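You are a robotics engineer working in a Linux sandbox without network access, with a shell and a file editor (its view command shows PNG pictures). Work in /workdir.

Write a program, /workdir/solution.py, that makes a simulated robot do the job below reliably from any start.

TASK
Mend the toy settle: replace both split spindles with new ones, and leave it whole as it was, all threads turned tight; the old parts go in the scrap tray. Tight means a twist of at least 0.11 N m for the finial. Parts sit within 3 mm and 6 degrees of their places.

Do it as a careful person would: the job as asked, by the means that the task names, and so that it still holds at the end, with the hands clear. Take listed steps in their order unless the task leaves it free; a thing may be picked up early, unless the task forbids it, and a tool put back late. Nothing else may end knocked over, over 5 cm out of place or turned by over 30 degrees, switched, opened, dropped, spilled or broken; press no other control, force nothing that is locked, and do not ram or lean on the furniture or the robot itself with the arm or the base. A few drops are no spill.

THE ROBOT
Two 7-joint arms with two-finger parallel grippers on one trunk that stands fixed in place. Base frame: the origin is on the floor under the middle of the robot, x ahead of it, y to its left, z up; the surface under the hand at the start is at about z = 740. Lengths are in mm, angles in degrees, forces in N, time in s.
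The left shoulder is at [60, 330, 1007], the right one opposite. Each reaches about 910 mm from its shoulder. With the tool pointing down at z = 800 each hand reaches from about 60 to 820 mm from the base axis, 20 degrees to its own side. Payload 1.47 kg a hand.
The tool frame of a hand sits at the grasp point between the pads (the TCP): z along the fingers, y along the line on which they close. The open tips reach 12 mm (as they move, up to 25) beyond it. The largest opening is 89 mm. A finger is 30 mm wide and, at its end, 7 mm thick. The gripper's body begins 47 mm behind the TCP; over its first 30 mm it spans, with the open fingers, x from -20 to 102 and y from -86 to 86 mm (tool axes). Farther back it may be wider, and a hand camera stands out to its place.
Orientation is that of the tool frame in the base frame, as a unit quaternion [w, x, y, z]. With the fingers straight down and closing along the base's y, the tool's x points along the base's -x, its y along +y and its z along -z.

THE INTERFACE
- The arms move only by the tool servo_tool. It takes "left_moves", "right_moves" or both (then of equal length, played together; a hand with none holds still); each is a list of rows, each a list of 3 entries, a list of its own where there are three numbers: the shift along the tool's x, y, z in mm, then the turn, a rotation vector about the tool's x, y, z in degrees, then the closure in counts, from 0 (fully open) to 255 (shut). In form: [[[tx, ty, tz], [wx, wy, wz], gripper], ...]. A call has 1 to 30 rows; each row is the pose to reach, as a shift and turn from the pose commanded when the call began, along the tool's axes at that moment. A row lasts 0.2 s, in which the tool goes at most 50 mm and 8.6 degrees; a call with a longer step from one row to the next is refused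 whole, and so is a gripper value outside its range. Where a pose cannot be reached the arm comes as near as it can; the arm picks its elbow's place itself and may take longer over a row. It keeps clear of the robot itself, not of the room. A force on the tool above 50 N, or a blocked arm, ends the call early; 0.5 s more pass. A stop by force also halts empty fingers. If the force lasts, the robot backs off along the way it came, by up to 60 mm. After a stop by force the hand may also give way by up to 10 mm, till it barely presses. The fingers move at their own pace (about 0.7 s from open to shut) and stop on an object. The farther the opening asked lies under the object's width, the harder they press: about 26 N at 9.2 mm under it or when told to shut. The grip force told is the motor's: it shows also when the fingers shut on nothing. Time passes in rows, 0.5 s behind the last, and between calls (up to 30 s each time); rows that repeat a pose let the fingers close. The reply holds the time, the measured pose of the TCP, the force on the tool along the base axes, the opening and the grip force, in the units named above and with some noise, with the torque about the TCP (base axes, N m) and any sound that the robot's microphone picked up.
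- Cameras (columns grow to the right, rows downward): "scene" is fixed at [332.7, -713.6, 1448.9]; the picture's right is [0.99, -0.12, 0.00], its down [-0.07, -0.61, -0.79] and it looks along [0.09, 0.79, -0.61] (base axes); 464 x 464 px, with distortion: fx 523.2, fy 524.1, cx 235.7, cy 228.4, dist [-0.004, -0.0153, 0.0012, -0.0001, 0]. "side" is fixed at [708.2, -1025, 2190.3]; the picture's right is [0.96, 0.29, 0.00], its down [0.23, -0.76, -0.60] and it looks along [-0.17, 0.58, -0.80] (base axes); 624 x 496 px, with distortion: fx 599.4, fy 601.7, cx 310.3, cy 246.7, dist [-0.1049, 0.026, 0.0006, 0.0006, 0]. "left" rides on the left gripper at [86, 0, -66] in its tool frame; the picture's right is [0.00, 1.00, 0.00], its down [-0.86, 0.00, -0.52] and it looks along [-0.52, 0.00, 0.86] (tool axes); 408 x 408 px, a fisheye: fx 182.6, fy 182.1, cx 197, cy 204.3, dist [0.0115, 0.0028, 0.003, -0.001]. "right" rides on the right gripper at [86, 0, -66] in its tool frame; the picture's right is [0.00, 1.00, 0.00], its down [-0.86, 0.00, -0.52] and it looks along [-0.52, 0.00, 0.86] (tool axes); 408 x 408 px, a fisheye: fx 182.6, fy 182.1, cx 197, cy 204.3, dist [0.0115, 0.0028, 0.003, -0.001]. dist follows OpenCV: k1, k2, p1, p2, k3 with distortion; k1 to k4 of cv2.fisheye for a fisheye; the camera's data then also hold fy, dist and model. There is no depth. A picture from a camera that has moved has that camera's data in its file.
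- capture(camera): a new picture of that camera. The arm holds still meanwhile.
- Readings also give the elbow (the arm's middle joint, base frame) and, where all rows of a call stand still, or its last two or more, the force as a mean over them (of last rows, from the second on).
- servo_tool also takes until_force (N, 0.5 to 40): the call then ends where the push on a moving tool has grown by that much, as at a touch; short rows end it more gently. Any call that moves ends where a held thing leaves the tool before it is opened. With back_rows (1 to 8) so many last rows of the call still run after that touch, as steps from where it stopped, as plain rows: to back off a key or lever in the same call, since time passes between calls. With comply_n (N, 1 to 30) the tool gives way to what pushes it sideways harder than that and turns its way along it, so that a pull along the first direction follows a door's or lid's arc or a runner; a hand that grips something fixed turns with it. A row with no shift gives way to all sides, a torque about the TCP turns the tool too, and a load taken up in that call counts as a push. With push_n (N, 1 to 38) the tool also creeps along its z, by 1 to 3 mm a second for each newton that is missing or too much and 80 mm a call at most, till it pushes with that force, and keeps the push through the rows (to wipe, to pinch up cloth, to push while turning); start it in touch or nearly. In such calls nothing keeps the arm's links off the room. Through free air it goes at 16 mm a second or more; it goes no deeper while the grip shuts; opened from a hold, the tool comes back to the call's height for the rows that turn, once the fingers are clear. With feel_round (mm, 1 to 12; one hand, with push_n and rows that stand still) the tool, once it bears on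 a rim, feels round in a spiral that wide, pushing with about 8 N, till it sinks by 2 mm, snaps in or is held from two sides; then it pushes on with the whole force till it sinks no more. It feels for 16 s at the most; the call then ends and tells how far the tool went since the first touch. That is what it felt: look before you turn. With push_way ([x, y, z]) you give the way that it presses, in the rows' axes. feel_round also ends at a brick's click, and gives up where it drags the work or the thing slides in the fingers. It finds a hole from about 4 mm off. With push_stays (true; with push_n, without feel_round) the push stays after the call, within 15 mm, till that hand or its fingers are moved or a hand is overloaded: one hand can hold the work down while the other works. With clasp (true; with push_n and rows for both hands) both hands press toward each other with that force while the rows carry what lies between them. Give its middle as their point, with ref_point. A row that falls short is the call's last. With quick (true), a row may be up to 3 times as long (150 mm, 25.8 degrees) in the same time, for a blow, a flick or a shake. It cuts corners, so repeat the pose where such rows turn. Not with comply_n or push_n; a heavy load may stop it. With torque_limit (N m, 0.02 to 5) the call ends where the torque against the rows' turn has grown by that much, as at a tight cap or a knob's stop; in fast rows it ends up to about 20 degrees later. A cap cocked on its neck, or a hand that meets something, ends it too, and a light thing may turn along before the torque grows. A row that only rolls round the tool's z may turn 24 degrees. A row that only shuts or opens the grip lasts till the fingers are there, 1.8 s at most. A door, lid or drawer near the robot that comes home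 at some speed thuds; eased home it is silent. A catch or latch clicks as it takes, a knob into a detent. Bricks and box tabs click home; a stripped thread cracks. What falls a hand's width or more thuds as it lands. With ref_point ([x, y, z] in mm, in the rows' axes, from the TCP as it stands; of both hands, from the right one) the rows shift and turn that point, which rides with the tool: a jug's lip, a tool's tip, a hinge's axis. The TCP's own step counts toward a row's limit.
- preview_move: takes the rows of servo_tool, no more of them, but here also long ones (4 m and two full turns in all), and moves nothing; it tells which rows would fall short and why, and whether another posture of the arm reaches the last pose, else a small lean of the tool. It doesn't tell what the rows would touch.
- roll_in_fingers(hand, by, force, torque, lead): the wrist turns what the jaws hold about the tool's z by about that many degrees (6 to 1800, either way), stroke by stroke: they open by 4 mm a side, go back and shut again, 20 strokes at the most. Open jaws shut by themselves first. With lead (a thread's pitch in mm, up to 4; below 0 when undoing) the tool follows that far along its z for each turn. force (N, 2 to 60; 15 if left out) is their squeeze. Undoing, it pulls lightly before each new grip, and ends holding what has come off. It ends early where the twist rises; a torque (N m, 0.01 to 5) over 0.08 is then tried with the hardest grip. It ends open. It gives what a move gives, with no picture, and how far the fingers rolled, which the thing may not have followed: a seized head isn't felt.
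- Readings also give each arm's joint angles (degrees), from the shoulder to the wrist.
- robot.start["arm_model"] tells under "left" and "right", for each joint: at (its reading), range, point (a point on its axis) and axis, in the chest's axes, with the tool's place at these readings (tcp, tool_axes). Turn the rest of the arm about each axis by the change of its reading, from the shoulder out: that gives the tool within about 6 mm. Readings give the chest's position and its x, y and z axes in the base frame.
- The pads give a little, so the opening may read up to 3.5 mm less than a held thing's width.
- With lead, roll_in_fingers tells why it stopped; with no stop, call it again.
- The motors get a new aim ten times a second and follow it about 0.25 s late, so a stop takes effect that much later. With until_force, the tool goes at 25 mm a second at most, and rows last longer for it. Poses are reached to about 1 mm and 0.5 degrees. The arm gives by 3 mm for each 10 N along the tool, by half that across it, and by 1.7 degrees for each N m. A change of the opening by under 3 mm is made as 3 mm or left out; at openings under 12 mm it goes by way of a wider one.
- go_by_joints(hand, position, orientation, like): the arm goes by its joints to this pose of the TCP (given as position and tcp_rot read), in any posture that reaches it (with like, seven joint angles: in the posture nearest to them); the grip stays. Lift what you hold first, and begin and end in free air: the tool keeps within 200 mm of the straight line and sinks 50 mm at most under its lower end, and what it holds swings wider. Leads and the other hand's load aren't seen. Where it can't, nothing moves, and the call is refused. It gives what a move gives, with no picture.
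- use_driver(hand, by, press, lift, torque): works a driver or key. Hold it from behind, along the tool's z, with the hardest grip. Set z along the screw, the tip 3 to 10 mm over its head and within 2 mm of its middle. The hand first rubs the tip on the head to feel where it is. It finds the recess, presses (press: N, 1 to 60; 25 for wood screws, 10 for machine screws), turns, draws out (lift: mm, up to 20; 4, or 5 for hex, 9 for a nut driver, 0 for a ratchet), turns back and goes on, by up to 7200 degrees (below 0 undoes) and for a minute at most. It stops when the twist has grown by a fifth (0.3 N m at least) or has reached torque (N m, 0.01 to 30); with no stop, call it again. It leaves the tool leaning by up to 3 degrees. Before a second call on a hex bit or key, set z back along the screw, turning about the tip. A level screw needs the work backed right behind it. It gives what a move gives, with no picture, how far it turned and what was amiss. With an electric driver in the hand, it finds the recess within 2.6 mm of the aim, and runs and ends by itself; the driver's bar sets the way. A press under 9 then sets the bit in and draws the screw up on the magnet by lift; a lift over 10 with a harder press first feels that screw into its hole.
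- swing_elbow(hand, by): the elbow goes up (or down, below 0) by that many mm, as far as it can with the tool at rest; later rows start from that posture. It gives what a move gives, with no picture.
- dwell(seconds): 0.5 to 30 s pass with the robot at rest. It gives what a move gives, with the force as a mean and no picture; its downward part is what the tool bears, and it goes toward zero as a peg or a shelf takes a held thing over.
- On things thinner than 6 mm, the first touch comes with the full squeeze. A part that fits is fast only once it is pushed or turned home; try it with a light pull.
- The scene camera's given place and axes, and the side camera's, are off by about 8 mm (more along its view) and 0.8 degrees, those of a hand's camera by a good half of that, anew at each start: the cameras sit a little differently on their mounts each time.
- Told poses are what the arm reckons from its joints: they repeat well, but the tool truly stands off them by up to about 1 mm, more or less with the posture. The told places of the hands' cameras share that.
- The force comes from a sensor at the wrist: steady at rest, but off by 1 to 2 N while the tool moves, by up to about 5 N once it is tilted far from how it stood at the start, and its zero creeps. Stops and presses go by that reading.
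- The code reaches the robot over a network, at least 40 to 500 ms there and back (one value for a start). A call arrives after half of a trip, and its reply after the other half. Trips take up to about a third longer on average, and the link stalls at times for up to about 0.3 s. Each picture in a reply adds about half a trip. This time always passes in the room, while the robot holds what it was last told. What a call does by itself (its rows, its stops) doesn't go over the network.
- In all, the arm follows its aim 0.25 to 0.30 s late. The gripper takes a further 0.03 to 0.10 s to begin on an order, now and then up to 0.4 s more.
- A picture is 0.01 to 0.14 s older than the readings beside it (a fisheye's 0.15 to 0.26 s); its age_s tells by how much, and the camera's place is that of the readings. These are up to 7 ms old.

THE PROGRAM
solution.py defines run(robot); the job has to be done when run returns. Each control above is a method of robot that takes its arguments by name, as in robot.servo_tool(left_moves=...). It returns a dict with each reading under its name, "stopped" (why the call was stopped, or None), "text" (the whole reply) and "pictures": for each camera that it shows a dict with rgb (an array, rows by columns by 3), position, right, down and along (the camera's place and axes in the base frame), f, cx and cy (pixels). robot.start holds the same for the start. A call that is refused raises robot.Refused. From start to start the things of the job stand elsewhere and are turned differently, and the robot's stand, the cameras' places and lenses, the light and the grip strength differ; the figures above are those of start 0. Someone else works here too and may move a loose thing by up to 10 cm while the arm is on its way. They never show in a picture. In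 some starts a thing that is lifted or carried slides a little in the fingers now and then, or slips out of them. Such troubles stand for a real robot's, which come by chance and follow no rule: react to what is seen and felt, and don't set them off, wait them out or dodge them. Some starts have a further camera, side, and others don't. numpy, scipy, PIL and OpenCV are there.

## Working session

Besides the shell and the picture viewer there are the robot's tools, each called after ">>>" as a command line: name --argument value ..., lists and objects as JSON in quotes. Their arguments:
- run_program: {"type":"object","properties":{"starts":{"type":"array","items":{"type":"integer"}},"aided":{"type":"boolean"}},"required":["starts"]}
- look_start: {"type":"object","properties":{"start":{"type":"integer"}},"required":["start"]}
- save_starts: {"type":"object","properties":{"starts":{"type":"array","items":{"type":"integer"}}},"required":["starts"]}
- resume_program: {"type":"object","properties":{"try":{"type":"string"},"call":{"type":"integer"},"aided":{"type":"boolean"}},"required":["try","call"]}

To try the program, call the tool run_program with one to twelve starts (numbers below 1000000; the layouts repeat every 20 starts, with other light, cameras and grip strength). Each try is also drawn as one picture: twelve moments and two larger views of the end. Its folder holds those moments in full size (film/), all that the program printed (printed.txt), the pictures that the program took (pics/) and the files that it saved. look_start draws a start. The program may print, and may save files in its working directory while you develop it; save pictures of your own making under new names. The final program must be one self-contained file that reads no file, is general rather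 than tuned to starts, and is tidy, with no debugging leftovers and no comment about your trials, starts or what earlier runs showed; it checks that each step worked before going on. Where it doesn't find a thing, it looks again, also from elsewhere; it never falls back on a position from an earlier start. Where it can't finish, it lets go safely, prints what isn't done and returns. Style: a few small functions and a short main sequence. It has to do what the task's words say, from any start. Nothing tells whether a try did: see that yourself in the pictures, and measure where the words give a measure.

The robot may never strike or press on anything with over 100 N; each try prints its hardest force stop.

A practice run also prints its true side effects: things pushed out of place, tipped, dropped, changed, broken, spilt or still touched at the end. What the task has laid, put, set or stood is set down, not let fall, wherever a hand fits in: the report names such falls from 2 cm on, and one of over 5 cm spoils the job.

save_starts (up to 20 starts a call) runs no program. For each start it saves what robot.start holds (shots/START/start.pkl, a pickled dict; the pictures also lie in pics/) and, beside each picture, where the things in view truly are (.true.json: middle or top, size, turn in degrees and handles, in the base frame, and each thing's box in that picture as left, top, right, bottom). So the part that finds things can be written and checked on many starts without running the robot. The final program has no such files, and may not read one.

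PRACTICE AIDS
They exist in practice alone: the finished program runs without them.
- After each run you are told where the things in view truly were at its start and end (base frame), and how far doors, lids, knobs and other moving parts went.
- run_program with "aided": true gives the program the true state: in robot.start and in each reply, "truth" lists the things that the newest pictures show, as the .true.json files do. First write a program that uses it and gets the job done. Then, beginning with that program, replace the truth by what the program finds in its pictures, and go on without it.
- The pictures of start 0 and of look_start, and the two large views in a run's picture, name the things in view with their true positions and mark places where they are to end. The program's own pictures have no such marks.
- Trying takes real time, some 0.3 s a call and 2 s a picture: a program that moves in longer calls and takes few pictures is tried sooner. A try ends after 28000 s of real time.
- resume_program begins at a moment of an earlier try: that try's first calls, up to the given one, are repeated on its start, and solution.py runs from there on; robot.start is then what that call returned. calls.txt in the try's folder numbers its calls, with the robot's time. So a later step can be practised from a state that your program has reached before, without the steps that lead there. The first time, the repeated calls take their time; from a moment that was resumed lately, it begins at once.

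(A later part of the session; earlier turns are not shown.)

```bash
cd /workdir/dev; cat vision.py
```

```text
# ---------------------------------------------------------------- shapes

class Prism:
    """An upright block with rounded corners (front radius, back radius); top may be a function of y."""

    def __init__(self, paint, depth, length, radii, bottom, top, at=(0, 0, 0)):
        self.paint, self.at, self.bottom = paint, vec(*at), bottom
        ring = []
        for quarter, (sx, sy) in enumerate(((1, 1), (-1, 1), (-1, -1), (1, -1))):
            radius = radii[sx > 0]
            for angle in np.radians(quarter * 90 + np.linspace(0, 90, 7)):
                ring.append((sx * (depth / 2 - radius) + radius * np.cos(angle),
                             sy * (length / 2 - radius) + radius * np.sin(angle)))
        ring = np.array(ring + ring[:1])
        run = np.r_[0, np.cumsum(np.linalg.norm(np.diff(ring, axis=0), axis=1))]
        marks = np.arange(1, run[-1] - 1, 2.0)

        def rim(s):
            x, y = np.interp(s, run, ring[:, 0]), np.interp(s, run, ring[:, 1])
            return np.c_[x, y, top(y) if callable(top) else np.full(len(s), top)]

        self.rim, self.along = rim(marks), unit(rim(marks + 0.3) - rim(marks - 0.3))

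    def outline(self, eye):
        """Silhouette points and their outward normals, as seen from an eye."""
        side = unit(np.cross(self.along, UP))
        top, foot = np.cross(side, self.along), self.rim * (1, 1, 0) + self.bottom * UP
        side_shows, top_shows = (np.sum(normal * (eye - self.rim), axis=1) > 0 for normal in (side, top))
        upper, lower = side_shows != top_shows, side_shows != (eye[2] < self.bottom)
        edges = [(self.rim[upper], self.along[upper], (side + top)[upper]),
                 (foot[lower], self.along[lower] * (1, 1, 0), (side - UP)[lower])]
        for i in np.flatnonzero(side_shows != np.roll(side_shows, 1)):
            corner = foot[i] + (foot[i - 1] - foot[i]) / 2 + np.arange(2, self.rim[i, 2] - self.bottom - 1, 2)[:, None] * UP
            edges.append((corner, 0 * corner + UP, 0 * corner + side[i] + side[i - 1]))
        points, along, outward = (np.vstack(column) for column in zip(*edges))
        normals = unit(np.cross(along, eye - points))
        return points, normals * np.sign(np.sum(normals * outward, axis=1, keepdims=True))


class Seat(Prism):
    """Seen aslant, the lower edges of its ends and back run together with the legs and stretchers."""

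    def outline(self, eye):
        points, normals = super().outline(eye)
        keep = (points[:, 2] > self.bottom + 10) | (points[:, 0] < -45) | (np.abs(normals[:, 2]) < 0.27)
        return points[keep], normals[keep]


class Lathe:
    """A turned part, from its profile of (height, radius)."""

    def __init__(self, paint, profile, at=(0, 0, 0)):
        self.paint, self.at = paint, vec(*at)
        self.profile = np.array(profile, float)
        run = np.r_[0, np.cumsum(np.linalg.norm(np.diff(self.profile, axis=0), axis=1))]
        marks = np.arange(0, run[-1], 0.02)
        z, r = (gaussian_filter1d(np.interp(marks, run, self.profile[:, i]), 15) for i in (0, 1))
        self.z, self.r, self.slope = z, r, unit(np.c_[np.gradient(z), -np.gradient(r)])

    def outline(self, eye):
        away, towards = np.hypot(eye[0], eye[1]) + 1e-6, np.arctan2(eye[1], eye[0])
        cosine = (self.slope[:, 0] * self.r - self.slope[:, 1] * (eye[2] - self.z)) / (self.slope[:, 0] * away + 1e-9)
        keep = np.flatnonzero(np.abs(cosine) < 1)
        if len(keep) == 0:
            return np.zeros((0, 3)), np.zeros((0, 3))
        side = np.arccos(cosine[keep])
        run = np.r_[0, np.cumsum(np.hypot(np.diff(self.z[keep]), np.diff(side) * self.r[keep][1:]))]
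        picks = np.unique(run.astype(int), return_index=True)[1]
        keep, angle = np.tile(keep[picks], 2), np.r_[towards + side[picks], towards - side[picks]]
        radial = np.c_[np.cos(angle), np.sin(angle), 0 * angle]
        points = radial * self.r[keep, None] + UP * self.z[keep, None]
        normals = radial * self.slope[keep, :1] + UP * self.slope[keep, 1:]
        ray = points[:, None] + unit(eye - points)[:, None] * np.linspace(-90, 90, 121)[:, None]
        body = np.interp(ray[..., 2], self.profile[:, 0], self.profile[:, 1], left=0, right=0)
        clear = np.all(np.hypot(ray[..., 0], ray[..., 1]) > body - 0.3, axis=1)
        return points[clear], normals[clear]


class Hole:
    """The mouth of a hole in a green face that looks up (1) or down (-1)."""

    def __init__(self, radius, at, facing=1):
        angle = np.linspace(0, 2 * np.pi, 24, endpoint=False)
        self.paint, self.at, self.axis = "bare", vec(*at), facing * UP
        self.rim = radius * np.c_[np.cos(angle), np.sin(angle), 0 * angle]

    def outline(self, eye):
        rim = self.rim if unit(eye) @ self.axis > 0.4 else self.rim[:0]
        return rim, unit(np.cross(np.cross(self.axis, rim), eye - rim))


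def rail_top(y):
    return 26 + 7 * (1 + np.cos(np.pi * np.clip(y / 95, -1, 1)))


TABLE = 740.0
SEAT_TOP, RAIL_FOOT, FINIAL_FOOT, STUD_TOP = 88.0, 168.0, 194.0, 203.0
BACK, POST, HOLES = 36.0, 108.0, (-72.0, -36.0, 0.0, 36.0, 72.0)
TENON, SPINDLE_LENGTH = 15.0, 109.0
SEAT = [Seat("green", 110, 250, (20, 6), 68, SEAT_TOP)]
SETTLE = SEAT + [Prism("green", 24, 250, (0.1, 0.1), 0, rail_top, at=(BACK, 0, RAIL_FOOT))]
LOOSE_RAIL = ([Prism("green", 24, 250, (0.1, 0.1), 0, rail_top)] + [Hole(4.5, (0, y, 26)) for y in (-POST, POST)]
              + [Hole(4.5, (0, y, 0), -1) for y in (-POST, *HOLES, POST)])
BLOCK = [Prism("wood", 55.2, 109.2, (3, 3), 0.5, 25.6)]
TRAY = [Prism("red", 159.4, 99.4, (7, 7), 0, 30)]
KNOB = [Lathe("bare", [(0, 0), (0.01, 11.2), (3, 11.2), (6, 7.5), (9, 7.5), (13, 12.5), (24, 12.5), (31.99, 3), (32, 0)])]
PEG = [(0, 0), (0.01, 1.5), (5, 4), (TENON, 4)]
TURNING = [(15.01, 7.2), (17, 7.2), (21, 5), (24.5, 7.3), (28, 5.5), (40, 6.9), (48, 7.4), (54.5, 7.45)]


def spindle_shape(paint):
    def mirrored(profile):
        return [(SPINDLE_LENGTH - z, r) for z, r in profile[::-1]]
    return [Lathe("tan", PEG), Lathe(paint, TURNING + mirrored(TURNING)[1:]), Lathe("tan", mirrored(PEG))]


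# ---------------------------------------------------------------- pictures

class View:
    """One picture of a hand's camera, with its colours told relative to the table's."""

    def __init__(self, hand, picture):
        self.hand, self.picture = hand, picture
        self.tool = hand.pose()[0], told_frame(picture)[1] @ hand.camera[1].T
        rgb = picture["rgb"].astype(np.float32)
        self.rgb = rgb / table_colour(rgb)
        smooth = cv2.GaussianBlur(self.rgb, (0, 0), 0.7) + 0.02
        red, blue = np.log(smooth[..., 0] / smooth[..., 1]), np.log(smooth[..., 2] / smooth[..., 1])
        light = smooth.mean(axis=2)
        broad = cv2.morphologyEx(light, cv2.MORPH_OPEN, cv2.getStructuringElement(cv2.MORPH_ELLIPSE, (27, 27)))
        self.paints = {name: mask.astype(np.float32) for name, mask in {
            "green": (red < -0.2) & (blue < -0.04) & (blue > 1.3 * red) & (light > 0.12),
            "red": (red > 0.55) & (blue > -0.3) & (light > 0.1),
            "wood": (red > 0.11) & (red < 0.5) & (blue < -0.2) & (blue > -0.7) & (light > 0.3),
            "tan": (red > 0.11) & (red < 0.45) & (blue < -0.12) & (light > 0.15),
            "brown": (red > 0.2) & (red < 0.45) & (blue < -0.12) & (light > 0.15) & (light < 0.62),
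            "cream": (red > -0.1) & (red < 0.11) & (blue > -0.3) & (light > 0.45) & (light > 1.15 * broad)}.items()}
        self.paints["bare"] = 1 - self.paints["green"]

    def frame(self):
        return compose(compose(self.tool, self.hand.camera), (self.hand.mount[:3], turn(self.hand.mount[3:])))

    def pixels(self, points):
        p, (eye, axes) = self.picture, self.frame()
        x, y, z = np.moveaxis((points - eye) @ axes, -1, 0)
        radius = np.hypot(x, y) + 1e-9
        angle = np.arctan2(radius, z)
        scale = angle * np.polyval([*p["dist"][3::-1], 1], angle ** 2) / radius
        scale = np.where(angle < np.radians(62), scale, 1e6)
        return (p["cx"] + p["f"] * x * scale).astype(np.float32), (p["cy"] + p["fy"] * y * scale).astype(np.float32)

    def sample(self, image, points):
        """The image's values at a 2-d array of points in the room; NaN outside the picture."""
        return cv2.remap(image, *self.pixels(points), cv2.INTER_LINEAR, borderValue=(np.nan,) * 3)

    def edges(self, paint, points, normals, reach):
        """For each silhouette point: how many pixels outward the paint's edge lies, and how clear it is."""
        steps = np.arange(-reach - 3, reach + 3.1, 0.5)
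        pixel = np.linalg.norm(points - self.frame()[0], axis=1) / self.picture["f"]
        lines = points[:, None] + (normals * pixel[:, None])[:, None] * steps[:, None]
        rgb, painted = self.sample(self.rgb, lines), self.sample(self.paints[paint], lines)
        seen = ~np.isnan(painted).any(axis=1)
        rgb, painted = gaussian_filter1d(np.nan_to_num(rgb), 1.2, axis=1), np.nan_to_num(painted)
        slope = rgb[:, 7:-5] - rgb[:, 5:-7]
        level = slope.mean(axis=2)
        strength = np.sqrt(level ** 2 + 6 * np.sum((slope - level[..., None]) ** 2, axis=2))
        fitting = painted[:, 2:-10] * (1 - np.minimum(painted[:, 10:-2], painted[:, 12:])) * seen[:, None]
        peak = np.zeros_like(strength)
        peak[:, 1:-1] = (strength[:, 1:-1] >= strength[:, :-2]) & (strength[:, 1:-1] > strength[:, 2:])
        score = peak * fitting * np.sqrt(np.minimum(strength / 0.12, 1)) * (1 - 0.3 * np.abs(steps[6:-6]) / reach)
        rows, best = np.arange(len(points)), np.clip(score.argmax(axis=1), 1, score.shape[1] - 2)
        before, at, after = (strength[rows, best + i] for i in (-1, 0, 1))
        offset = steps[6:-6][best] + 0.25 * np.clip((before - after) / (before - 2 * at + after - 1e-9), -1, 1)
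        return offset, score[rows, best] > 0.36, seen


def table_colour(rgb):
    """The commonest bright and nearly grey colour in the upper part of a hand's picture."""
    pixels = cv2.blur(rgb, (3, 3))[:280:3, ::3].reshape(-1, 3) + 1
    tint = np.log(pixels[:, [0, 2]] / pixels[:, 1:2])
    chosen = (pixels[:, 1] > 70) & (pixels.max(axis=1) < 252) & (np.abs(tint - (0.05, -0.13)).max(axis=1) < 0.2)
    if chosen.sum() < 100:
        return vec(200, 190, 165).astype(np.float32)
    for width in (0.1, 0.05):
        chosen &= np.abs(tint - np.median(tint[chosen], axis=0)).max(axis=1) < width
    light = np.percentile(pixels[chosen, 1], 70)
    red, blue = np.exp(np.median(tint[chosen], axis=0))
    return (light * vec(red, 1, blue)).astype(np.float32)


def equations(view, shape, pose, reach):
    """Edge offsets in pixels, and how a move of the body or of the camera would change the silhouette."""
    (place, axes), (eye, camera) = pose, view.frame()
    rows, count = [], 0
    for part in shape:
        points, normals = part.outline(axes.T @ (eye - place) - part.at)
        if len(points) == 0:
            continue
        points = points + part.at
        room, outward = place + points @ axes.T, normals @ axes.T
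        offset, found, seen = view.edges(part.paint, room, outward, reach)
        gain = view.picture["f"] / np.linalg.norm(room - eye, axis=1, keepdims=True)
        ray, across = (room - eye) @ camera, outward @ camera
        rows.append(np.c_[offset, gain * normals, gain * np.radians(np.cross(points, normals)),
                          -gain * across, gain * np.radians(np.cross(across, ray))][found])
        count += seen.sum()
    return (np.vstack(rows) if rows else np.zeros((0, 13))), count


def fit(shape, pose, views, slack, reaches=(7, 5, 3, 2, 2), calibrate=False):
    """Lays a shape's silhouette on the pictures' edges.

    slack is the expected error of the pose: shifts and turns along the body's axes, 0 for what is known.
    Returns the pose and the share of the silhouette that the pictures bear out.
    """
    moved = np.zeros(6)
    hand = views[0].hand
    spread = np.r_[slack, vec(4, 4, 7, 0.5, 0.5, 0.5) * calibrate] + 1e-6
    for reach in reaches:
        found = [equations(view, shape, pose, reach) for view in views]
        rows = np.vstack([f[0] for f in found])
        if len(rows) < 8:
            return pose, 0.0
        offset, slopes, left = rows[:, 0], rows[:, 1:] * spread, rows[:, 0]
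        prior = np.r_[moved, hand.mount * calibrate] / spread
        for scale in reach * vec(1, 0.6, 0.4, 0.25, 0.2):
            weighted = slopes.T / (1 + (left / scale) ** 2) ** 2
            change = np.linalg.solve(weighted @ slopes + np.eye(12), weighted @ offset - prior)
            left = offset - slopes @ change
        change *= spread
        moved += change[:6]
        hand.mount = hand.mount + change[6:]
        pose = pose[0] + pose[1] @ change[:3], pose[1] @ turn(change[3:6])
    borne = np.abs(left) < 0.8
    directions = (unit(rows[borne, 1:4]) @ pose[1].T)[:, :2]
    if np.linalg.eigvalsh(directions.T @ directions)[0] < 3:
        return pose, 0.0
    return pose, borne.sum() / sum(f[1] for f in found)


def plan(views, paint, level):
    """Where a paint shows on a level grid of points: one layer for each picture."""
    if paint in views[0].paints:
        return np.nan_to_num(np.dstack([view.sample(view.paints[paint], level) for view in views]))
    return narrow_marks(views, level)[..., ["pale", "ruddy"].index(paint), None]


def narrow_marks(views, level):
    """Where all pictures together show narrow marks on the table that are lighter, or redder, than it."""
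    layers = []
    for view in views:
        logs = np.log(view.rgb + 0.02)
        layer = np.dstack([logs.mean(axis=2), logs[..., 0] - logs[..., 2]])
        layer[cv2.dilate(np.maximum(view.paints["green"], layer[..., 0] < -1.3), np.ones((3, 3))) > 0] = np.nan
        layers.append(np.ma.masked_invalid(view.sample(layer, level)))
    layers = np.ma.array(layers)
    merged = np.ma.median(layers, axis=0).filled(0).astype(np.float32)
    ground = cv2.medianBlur(cv2.resize(merged, None, fx=1 / 3, fy=1 / 3, interpolation=cv2.INTER_AREA), 5)
    ground = cv2.resize(ground, merged.shape[1::-1])
    ground[..., 0] = cv2.blur(merged[..., 0], (9, 9))
    on_table = (layers.count(axis=0)[..., 0] > 1) & (ground[..., 0] > -0.9) & (np.abs(ground[..., 1] - 0.05) < 0.22)
    return np.clip((merged - ground) / (0.1, 0.12), 0, 1) * on_table[..., None]


def candidates(views, patches, height, around, span, yaws, count=4):
    """Poses on the table where these patches show at this height, with scores; of several pictures, two have to agree.

    A patch is a rectangle of one paint: (paint, width, length, place along the thing).
    """
    cell = 2.5
    half = int(max(np.hypot(width, length) / 2 + abs(along) + 15 for _, width, length, along in patches) / cell)
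    grid = np.arange(-span - half * cell, span + half * cell, cell)
    x, y = np.meshgrid(around[0] + grid, around[1] + grid, indexing="ij")
    plans = {paint: plan(views, paint, np.dstack([x, y, 0 * x + TABLE + height])) for paint in set(map(first, patches))}
    u, v = np.mgrid[-half:half + 1, -half:half + 1] * cell
    scores = []
    for yaw in yaws:
        local, score = (np.dstack([u, v, 0 * u]) @ turn([0, 0, yaw]))[..., :2], 1
        for paint, width, length, along in patches:
            beyond = np.max(np.abs(local - (0, along)) - (width / 2, length / 2), axis=2)
            inside, ring = beyond < -1, (beyond > 3) & (beyond < 15)
            match = cv2.filter2D(plans[paint], -1, inside / inside.sum() - 0.7 * ring / ring.sum(),
                                 borderType=cv2.BORDER_CONSTANT)
            score *= np.maximum(np.atleast_3d(match), 0) ** (1 / len(patches))
        scores.append(np.sort(score, axis=2)[..., -2:][..., 0])
    best, which = np.max(scores, axis=0), np.argmax(scores, axis=0)
    found = []
    for _ in range(count):
        i = np.unravel_index(best.argmax(), best.shape)
        if best[i] < 0.3:
            break
        found.append((best[i], (vec(x[i], y[i], TABLE), turn([0, 0, yaws[which[i]]]))))
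        best[np.hypot(x - x[i], y - y[i]) < 25] = 0
    return found


# ---------------------------------------------------------------- loose parts

class Part:
    """A loose part of the settle.

    rests are the ways in which it may lie, lengthwise along y: (height of its middle, turn); patches are what shows
    of it from above; holds are places along it for the fingers, the best first.
    """

    def __init__(self, name, shape, middle, length, rests, patches, width, opening, holds=(0,)):
        self.name, self.shape, self.middle, self.length = name, shape, vec(*middle), vec(*length)
        self.rests = [(level * UP - turn(rotvec) @ self.middle, turn(rotvec)) for level, rotvec in rests]
        self.patches, self.height, self.width, self.opening, self.holds = patches, rests[0][0], width, opening, holds

    def sightings(self, views, around, level=0.0, span=340):
        """The poses in which the pictures show such a part, the likeliest first."""
        found = []
        for score, (place, axes) in candidates(views, self.patches, level + self.height, around, span, np.arange(-90, 90, 6), 8):
            fits = []
            for rest, leaning in itertools.product(self.rests, (0, 1)):
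                slack = (np.abs(rest[1].T) @ [(6, 10 * leaning), (6, 10 * leaning), (8 * leaning, 10)]).T.ravel()
                pose, share = fit(self.shape, compose((place + level * UP, axes), rest), views, slack, (4, 3, 2, 2))
                fits.append((score + share * (1 - 0.2 * leaning), pose))
            found.append(max(fits, key=first))
        poses = []
        for merit, pose in sorted(found, key=first, reverse=True):
            if merit > 0.95 and not any(self.overlap(pose, other) for other in poses):
                poses.append(pose)
        return poses

    def overlap(self, pose, other):
        apart, turned = compose(inverse(self.lying(pose)), self.lying(other))
        return abs(apart[0]) < 8 and abs(apart[1]) < 70 and abs(turned[1, 1]) > 0.98

    def lying(self, pose):
        """A frame at the part's middle, with y along it and z upward."""
        along = pose[1] @ self.length
        across = unit(np.cross(along, UP))
        return pose[0] + pose[1] @ self.middle, np.c_[across, along, np.cross(across, along)]

    def grips(self):
        """The tool's poses in that frame for taking the part from above, and how awkward each is (0: square)."""
        for yaw, along, pitch, roll in itertools.product((90, 270), self.holds, (0, 12, -20, -40), (0, -12, 12)):
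            axes = turn([0, roll, 0]) @ attitude(yaw, pitch)
            tips = along * attitude(yaw)[:, 0] + ((self.opening / 2 + 7) * np.sin(np.radians(abs(roll))) - 6.5) * UP
            awkward = abs(pitch) / 15 + abs(roll) / 4 + (along != self.holds[0]) * (2 + abs(along) / 50)
            yield awkward, (tips - axes @ (15 * np.sign(pitch), 0, 24.5), axes)


def spindle(name, paint, patches, holds):
    return Part(name, spindle_shape(paint), (0, 0, SPINDLE_LENGTH / 2), UP, [(7.4, (-90, 0, 0))], patches, 14.7, 26, holds)


OLD_SPINDLE = spindle("split spindle", "tan", [("brown", 14, 76, 0), ("tan", 9, 15, -46), ("tan", 9, 15, 46)],
                      (0, 20, -20, 36, -36))
NEW_SPINDLE = spindle("new spindle", "cream", [("pale", 9, 60, 0), ("ruddy", 9, 14, -47), ("ruddy", 9, 14, 47)],
                      (20, 0, -20, 36, -36))
RAIL = Part("rail", LOOSE_RAIL, (0, 0, 20), (0, 1, 0), [(20, NO), (12, (0, 90, 0)), (12, (0, -90, 0)), (20, (0, 180, 0))],
            [("green", 30, 250, 0)], 24, 56, (30, 0, -30, 70, -70, 105, -105))
FINIAL = Part("finial", KNOB, (0, 0, 16), (0, 1, 0), [(16, NO)], [("cream", 24, 24, 0)], 25, 45)


def gripper_points(opening):
    """Points that fill the gripper and the wrist, in the tool's frame; the first 512 are the fingertips."""
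    boxes = ((-15, 15, opening / 2 + 7, -15, 24), (-18, 18, opening / 2 + 20, -47, -15),
             (-20, 20, 54 + 0.36 * opening, -77, -47), (-54, 38, 52, -170, -75), (38, 108, 16, -98, -55),
             (-42, 42, 42, -290, -170))
    return np.vstack([np.mgrid[x0:x1:8j, -y:y:8j, z0:z1:8j].reshape(3, -1).T for x0, x1, y, z0, z1 in boxes])
```

```bash
cd /workdir/dev; sed -n 1,420p task.py
```

```text
# ---------------------------------------------------------------- finding things

FLAT = (30, 30, 0, 0, 0, 10)
WIDE = (14, 10, 7, 5, 3, 2, 2)


class Thing:
    """Something that stands on the table, followed from picture to picture."""

    def __init__(self, name, shape, height, size, least, place, yaw=0.0, span=300, part=None):
        self.name, self.shape, self.height, self.size, self.least = name, shape, height, size, least
        self.pose, self.span, self.part = (vec(place[0], place[1], TABLE), turn([0, 0, yaw])), span, part

    def at(self, x, y, z):
        return self.pose[0] + self.pose[1] @ (x, y, z)

    def local(self, points):
        return (points - self.pose[0]) @ self.pose[1]

    def yaw(self):
        return heading(self.pose[1])

    def seen_in(self, view):
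        yaws = self.yaw() + np.arange(-80, 81, 10)
        patch = (self.shape[0].paint, *self.size, 0)
        guesses = [pose for _, pose in candidates([view], [patch], self.height, self.pose[0], self.span, yaws)]
        slack = FLAT if view.hand.mount.any() else (30, 30, 10, 0, 0, 10)
        pose, share = max((fit(self.shape, guess, [view], slack) for guess in [self.pose] + guesses), key=lambda r: r[1])
        if share >= self.least:
            self.pose, self.span = (vec(*pose[0][:2], TABLE), pose[1]), 160
        return share >= self.least

    def confirm(self, view):
        """Makes sure from close by that the thing is still where it was seen."""
        pose, share = fit(self.shape, self.pose, [view], FLAT)
        if share < 0.6 * self.least or np.linalg.norm(pose[0] - self.pose[0]) > 5:
            raise Trouble(f"the {self.name} has moved")
        return pose


def find(hand, thing):
    """Looks for a thing from where the hand is, then from other places."""
    place = hand.aim[0]
    for shift in (None, (0, 0, 50), (-60, 70, 100), (-60, -70, 100), (50, 0, 100)):
        if shift:
            hand.travel((*(place + shift)[:2], max(place[2], CARRY) + shift[2]))
        view = hand.look()
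        if thing.seen_in(view):
            return view
    raise Trouble(f"the {thing.name} is not to be found", thing.part)


def hover(hand, thing, spot, yaw, pitch=0.0):
    """Brings the hand over a spot of a thing, turned by yaw against it, and follows the thing if it has been moved."""
    for _ in range(4):
        place = thing.at(*spot)
        hand.travel(place, attitude(thing.yaw() + yaw, pitch))
        view = find(hand, thing)
        if np.linalg.norm(thing.at(*spot) - place) < 12:
            if np.linalg.norm(hand.aim[0] - place) > 12:
                hand.travel(thing.at(*spot))
            return view
    raise Trouble(f"the {thing.name} does not stay in one place")


def calibrate(hand, settle):
    """Finds how the hand's camera sits on its mount, from four views all round the settle."""
    hand.mount, views = np.zeros(6), []
    place = settle.at(BACK - 20, 20 * hand.sign, 280)
    for quarter in range(4):
        (hand.go if quarter else hand.travel)(place, attitude(hand.bearing(place) + hand.sign * (45 + 90 * quarter)))
        views.append(hand.look())
    for _ in range(2):
        settle.pose, _ = fit(SETTLE, settle.pose, views, FLAT, WIDE, calibrate=True)
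    singles = [fit(SETTLE, settle.pose, [view], FLAT) for view in views]
    if not all(share > 0.35 and np.linalg.norm(pose[0] - settle.pose[0]) < 1.2 for pose, share in singles):
        hand.mount = np.zeros(6)
        find(hand, settle)
        raise Trouble(f"the {hand.side} camera's pictures of the settle do not agree")


def spindles(view, settle):
    """What stands in each hole of the back: "split" (brown), "sound" (cream) or None (the green seat shows)."""
    points = np.array([[settle.at(BACK - 3, y + aside, z) for z in range(104, 112) for aside in (-2, 0, 2)] for y in HOLES])
    colour = view.sample(view.rgb, points)
    tints = np.log(np.median(colour[..., 0] / (colour[..., 1] + 1e-3), axis=1))
    return {y: "split" if red > 0.13 else "sound" if red > -0.2 else None for y, red in zip(HOLES, tints)}


# ---------------------------------------------------------------- handling

STROKE, PITCH, THREAD, TIGHT, HOLD = 282.0, 1.0, 1900.0, 0.15, 29.0


def grip(hand, part, pose, wider=3):
    """Shuts on a part that is at this pose."""
    if not -3 < hand.shut() - part.width < wider:
        hand.open(hand.read("gripper_width") + 14)
        raise Trouble(f"the fingers did not close on the {part.name}")
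    hand.hold(part, pose)


def set_down(hand, place, axes=None):
    """Lowers what the hand holds till it bears on something, with the TCP near this place, and lets go."""
    hand.travel(place + 25 * UP, axes)
    if not hand.touch(-45 * UP):
        raise Trouble("nothing was felt to set the part on")
    hand.open(hand.load.opening)


def screw(hand, angle, **options):
    """Shuts on a finial and turns it, following its thread; positive is clockwise."""
    angles = np.linspace(0, angle, int(np.ceil(abs(angle) / 23.5)) + 1)
    stopped = hand.servo([((0, 0, PITCH * a / 360), (0, 0, a), SHUT) for a in angles], **options)
    if abs(hand.read("gripper_width") - 25) > 3:
        raise Trouble("the finial is not in the fingers")
    return stopped


def swing(hand, angle):
    """Opens and rolls to a new hold; returns the upward force that the free hand reads."""
    angles = np.linspace(0, angle, int(np.ceil(abs(angle) / 23.5)) + 1)
    hand.load = None
    hand.servo([(NO, (0, 0, a), closure_for(38)) for a in angles])
    return hand.read("ft_force")[2]


def on_thread(hand, free):
    """Pulls lightly at the finial in the fingers."""
    hand.shift(3.5 * UP)
    held = hand.rest() < free - 1.4
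    if held:
        hand.shift(-3.5 * UP)
    return held


def feel_in(hand, place, aside, depth):
    """Touches down beside a hole or stud to learn its level, then at it and in rings round it till the part sinks."""
    hand.ease(place + aside + 15 * UP)
    if not hand.touch(-25 * UP, step=1):
        raise Trouble("nothing was felt under the part")
    top = hand.height()
    rings = [(0, 0)] + [(1.8, a) for a in range(0, 360, 60)] + [(3.4, a) for a in range(0, 360, 30)]
    for radius, angle in rings:
        hand.go((*hand.aim[0][:2], top + 3))
        hand.go(vec(*place[:2], top + 3) + turn([0, 0, angle]) @ (radius, 0, 0))
        hand.touch(-(7 + 1.5 * depth) * UP, step=1)
        if hand.height() > top - depth:
            hand.press(7)
        if hand.height() < top - depth:
            return
    raise Trouble("the part does not go into its place")


def tighten(hand, free):
    """Turns the finial in the fingers on in small steps till the wrist feels enough twist."""
    twists = [0.0]
    for _ in range(15):
        hand.servo([(NO, (0, 0, 4))] * 2)
        twists.append(hand.read("ft_torque")[2] - free)
        if min(twists[-2:]) >= TIGHT:
            return
    if np.mean(twists[-4:]) < TIGHT - 0.025:
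        raise Trouble("the finial does not get tight")


# ---------------------------------------------------------------- the job
# Places are given in the settle's own frame: x toward its back, y along it, z up from the table.

RAIL_WAY = (-145, -100, 22), (-140, -50, 50), (0, 0, 215), (BACK, 0, 215)
FREE_SPOT = (-150, 120)
LOOKOUTS = {"left": ((-60, 0, 90), (-130, 100, 270), (70, 190, 270), (60, 60, 270), (90, -40, 270)),
            "right": ((-110, -150, 90), (0, -150, 90), (90, -60, 90), (70, -250, 90))}


class Job:
    def __init__(self, robot):
        self.robot = robot
        self.hands = self.left, self.right = Hand(robot, "left"), Hand(robot, "right")
        self.settle = Thing("settle", SETTLE, SEAT_TOP, (110, 250), 0.25, (450, 0), span=350)
        self.tray = self.block = self.rail = None
        self.parked, self.pulled = set(), set()

    def attempt(self, step, *arguments):
        """Does a step; where it goes wrong, draws back, fetches what has gone astray and takes the step up again."""
        failure = astray = None
        for _ in range(6):
            try:
                if failure:
                    self.draw_back()
                if astray:
                    self.retrieve(astray)
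                    astray = None
                return step(*arguments)
            except (Trouble, self.robot.Refused) as why:
                print(why)
                failure, astray = why, astray or getattr(why, "astray", None)
        raise failure

    def draw_back(self):
        for hand in self.hands:
            if hand.closure == SHUT and not hand.load:
                hand.open(hand.read("gripper_width") + 14)
        for hand in self.hands:
            if hand.aim[0][2] < CARRY - 5:
                hand.go((*hand.aim[0][:2], CARRY), step=20)

    def stand_by(self, hand):
        place = self.settle.pose[0] + ((56, 260, 320) if hand is self.left else (0, -400, 320))
        hand.travel(place, attitude(30 if hand is self.left else -180))

    def yaw_from(self, hand, x, y, turned):
        """The yaw against the settle at which the wrist, over this spot, stands so far into its range."""
        return hand.bearing(self.settle.at(x, y, 0)) + turned - self.settle.yaw()

    # ------------------------------------------------------------ looking

    def survey(self):
        find(self.left, self.settle)
        self.stand_by(self.left)
        self.attempt(calibrate, self.right, self.settle)
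        self.stand_by(self.right)
        self.tray = Thing("scrap tray", TRAY, 30, (160, 100), 0.62, self.right.aim[0] + (120, 100, 0))
        find(self.right, self.tray)
        self.attempt(calibrate, self.left, self.settle)

    def inspect(self):
        return spindles(hover(self.left, self.settle, (-15, 10, 280), self.yaw_from(self.left, -15, 10, 30)), self.settle)

    def split_spindles(self):
        split = [y for y, kind in self.inspect().items() if kind == "split"]
        if len(split) != 2:
            raise Trouble(f"{len(split)} split spindles were seen instead of two")
        return split

    # ------------------------------------------------------------ finials

    def take_both_finials(self, lead):
        """A finial in each hand, so that either hand keeps the settle from turning along with the other.

        Returns the twist that each wrist reads while it is free.
        """
        settle, free = self.settle, []
        for hand in self.hands:
            hand.open(40)
            hover(hand, settle, (BACK, POST * hand.sign, 265), lead - 90 * hand.sign)
            hand.ease(settle.at(BACK, POST * hand.sign, FINIAL_FOOT + HOLD))
            settle.confirm(hand.look())
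            free.append(hand.read("ft_torque")[2])
        for hand in self.hands:
            screw(hand, 0)
        return free

    def loosen_finials(self):
        self.take_both_finials(-20)
        for hand in self.hands:
            hand.servo([(NO, (0, 0, -angle)) for angle in range(5, 41, 5)])
        self.draw_back()
        self.stand_by(self.right)

    def tighten_finials(self):
        for hand, free in zip(self.hands, self.take_both_finials(25)):
            tighten(hand, free)
        self.draw_back()

    def take_off_finial(self, y):
        hand, settle, spot = self.left, self.settle, (-33, 92 * np.sign(y))
        if not hand.load:
            hand.open(40)
            hover(hand, settle, (BACK, y, 265), self.yaw_from(hand, BACK, y, 39))
            hand.ease(settle.at(BACK, y, FINIAL_FOOT + HOLD))
            settle.confirm(hand.look())
            free = hand.rest()
            for count in range(12):
                screw(hand, -STROKE)
                if count >= 6 and not on_thread(hand, free):
                    break
                free = swing(hand, STROKE)
            else:
                raise Trouble("the finial does not come off")
            hand.hold(FINIAL, (hand.aim[0] - HOLD * UP, np.eye(3)))
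            hand.ease(hand.aim[0] + 25 * UP)
        hover(hand, settle, (*spot, 260), max(0, self.yaw_from(hand, *spot, 20)))
        set_down(hand, settle.at(*spot, SEAT_TOP + HOLD))
        hand.shift(40 * UP)
        self.standing_finial(spot)
        self.parked.add(spot)

    def standing_finial(self, spot):
        """Where a finial stands on the seat, seen from just above it."""
        pose, share = fit(KNOB, (self.settle.at(*spot, SEAT_TOP), np.eye(3)), [self.left.look()], (8, 8, 0, 0, 0, 0), WIDE)
        if share < 0.5:
            raise Trouble("the finial does not stand in its place", FINIAL)
        return pose

    def take_finial(self, spot):
        hand, settle = self.left, self.settle
        hand.open(FINIAL.opening)
        hover(hand, settle, (*spot, 265), max(0, self.yaw_from(hand, *spot, 20)))
        hand.ease(settle.at(*spot, 160))
        self.parked.discard(spot)
        pose = self.standing_finial(spot)
        hand.ease(pose[0] + HOLD * UP)
        grip(hand, FINIAL, pose)
        hand.shift(20 * UP)

    def put_on_finial(self, y):
        hand, settle = self.left, self.settle
        if not hand.load:
            self.take_finial((-33, 92 * np.sign(y)))
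        hover(hand, settle, (BACK, y, 262), self.yaw_from(hand, BACK, y, 39 + STROKE))
        free = hand.rest()
        feel_in(hand, settle.at(BACK, y, STUD_TOP + HOLD), 4.5 * hand.aim[1][:, 1], 2.2)
        turned = 0.0
        for count in range(12):
            before = hand.yaw()
            stopped = screw(hand, STROKE, torque_limit=0.08)
            stroke = before - hand.yaw()
            turned += stroke
            if stopped and turned > THREAD:
                hand.open(40)
                return hand.go((*hand.aim[0][:2], 1010))
            if count == 0 and not on_thread(hand, free):
                raise Trouble("the finial does not take the thread")
            swing(hand, -stroke)
        raise Trouble("the finial does not run down its thread")

    # ------------------------------------------------------------ the rail

    def take_off_rail(self):
        hand, settle = self.left, self.settle
        if settle.shape is SETTLE:
            hand.open(45)
            hover(hand, settle, (BACK, 0, 270), 90)
            hand.ease(settle.at(BACK, 0, RAIL_FOOT + 34), attitude(settle.yaw() + 90))
            settle.pose = settle.confirm(hand.look())
            grip(hand, RAIL, (settle.at(BACK, 0, RAIL_FOOT), settle.pose[1]))
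            settle.shape = SEAT
            hand.ease(hand.aim[0] + 45 * UP)
        if hand.load:
            for spot in RAIL_WAY[-2:0:-1]:
                hand.go(*hand.holding(settle.at(*spot), settle.pose[1]))
            self.park_rail(hand)
        self.stand_by(hand)

    def park_rail(self, hand):
        settle = self.settle
        self.lay_down(hand, RAIL_WAY[0][:2])
        self.rail = Thing("rail", LOOSE_RAIL, 33, (24, 250), 0.6, settle.at(*RAIL_WAY[0]), settle.yaw(), 160, RAIL)
        hand.shift(110 * UP)
        find(hand, self.rail)

    def take_rail(self):
        hand, settle, rail = self.left, self.settle, self.rail
        hand.open(45)
        settle.seen_in(hover(hand, rail, (0, 0, 265), 90))
        hand.go(rail.at(0, 0, 120), attitude(rail.yaw() + 90))
        rail.pose = rail.confirm(hand.look())
        hand.ease(rail.at(0, 0, 34))
        rail.pose = rail.confirm(hand.look())
        grip(hand, RAIL, rail.pose)
        hand.shift(22 * UP)

    def see_held_rail(self, view):
        pose, _ = fit(LOOSE_RAIL, compose(view.tool, self.left.held), [view], (2, 5, 6, 5, 1, 1), WIDE)
        self.left.held = compose(inverse(view.tool), pose)

    def put_on_rail(self):
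        hand, settle = self.left, self.settle
        if hand.load:
            self.see_held_rail(hover(hand, settle, (-130, 0, 250), 90))
        else:
            self.take_rail()
            hand.go(*hand.holding(settle.at(*RAIL_WAY[1]), settle.pose[1]))
            self.see_held_rail(hand.look())
        for spot in RAIL_WAY[2:]:
            hand.go(*hand.holding(settle.at(*spot), settle.pose[1]))
        view = hand.look()
        settle.pose = settle.confirm(view)
        self.see_held_rail(view)
        hand.ease(*hand.holding(settle.at(BACK, 0, STUD_TOP + 6), settle.pose[1]))
        seated = hand.holding(settle.at(BACK, 0, RAIL_FOOT), settle.pose[1])[0][2]
        for _ in range(4):
            hand.touch((seated - 5 - hand.aim[0][2]) * UP, force=4)
            hand.press(6)
            if hand.height() < seated + 3:
                break
            circle = [((1.2 * np.cos(a) * min(1, a), 1.2 * np.sin(a) * min(1, a), 0), NO) for a in np.linspace(0, 4 * np.pi, 16)]
            hand.servo(circle + [(NO, NO)], push_n=5)
        else:
            raise Trouble("the rail does not go down")
        hand.open(45)
        hand.go((*hand.aim[0][:2], 1010))
        settle.shape, self.rail = SETTLE, None

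    # ------------------------------------------------------------ spindles

    def pull_spindle(self, y):
        hand, settle = self.right, self.settle
        hand.open(OLD_SPINDLE.opening)
        hover(hand, settle, (-30, y, 260), 180, -20)
        axes = attitude(settle.yaw() + 180, -62)
        hand.travel(settle.at(BACK, y, 147) - 60 * axes[:, 2], axes)
        settle.confirm(hand.look())
        hand.ease(settle.at(BACK, y, 132) - 12 * axes[:, 2])
        grip(hand, OLD_SPINDLE, (settle.at(BACK, y, SEAT_TOP - TENON), settle.pose[1]))
        self.pulled.add(y)
        hand.ease(hand.aim[0] + 22 * UP)
        hand.go(settle.at(-12, y, 205), attitude(settle.yaw() + 180, -45))
        hand.go(settle.at(-20, -190, 170), attitude(settle.yaw() + 180, -10))

    def scrap_spindle(self, y, lane):
        hand, tray = self.right, self.tray
        if y not in self.pulled:
            self.pull_spindle(y)
        if hand.load:
            hover(hand, tray, (-30, 0, 190), 180, 10)
            hand.go(tray.at(0, lane, 130))
```

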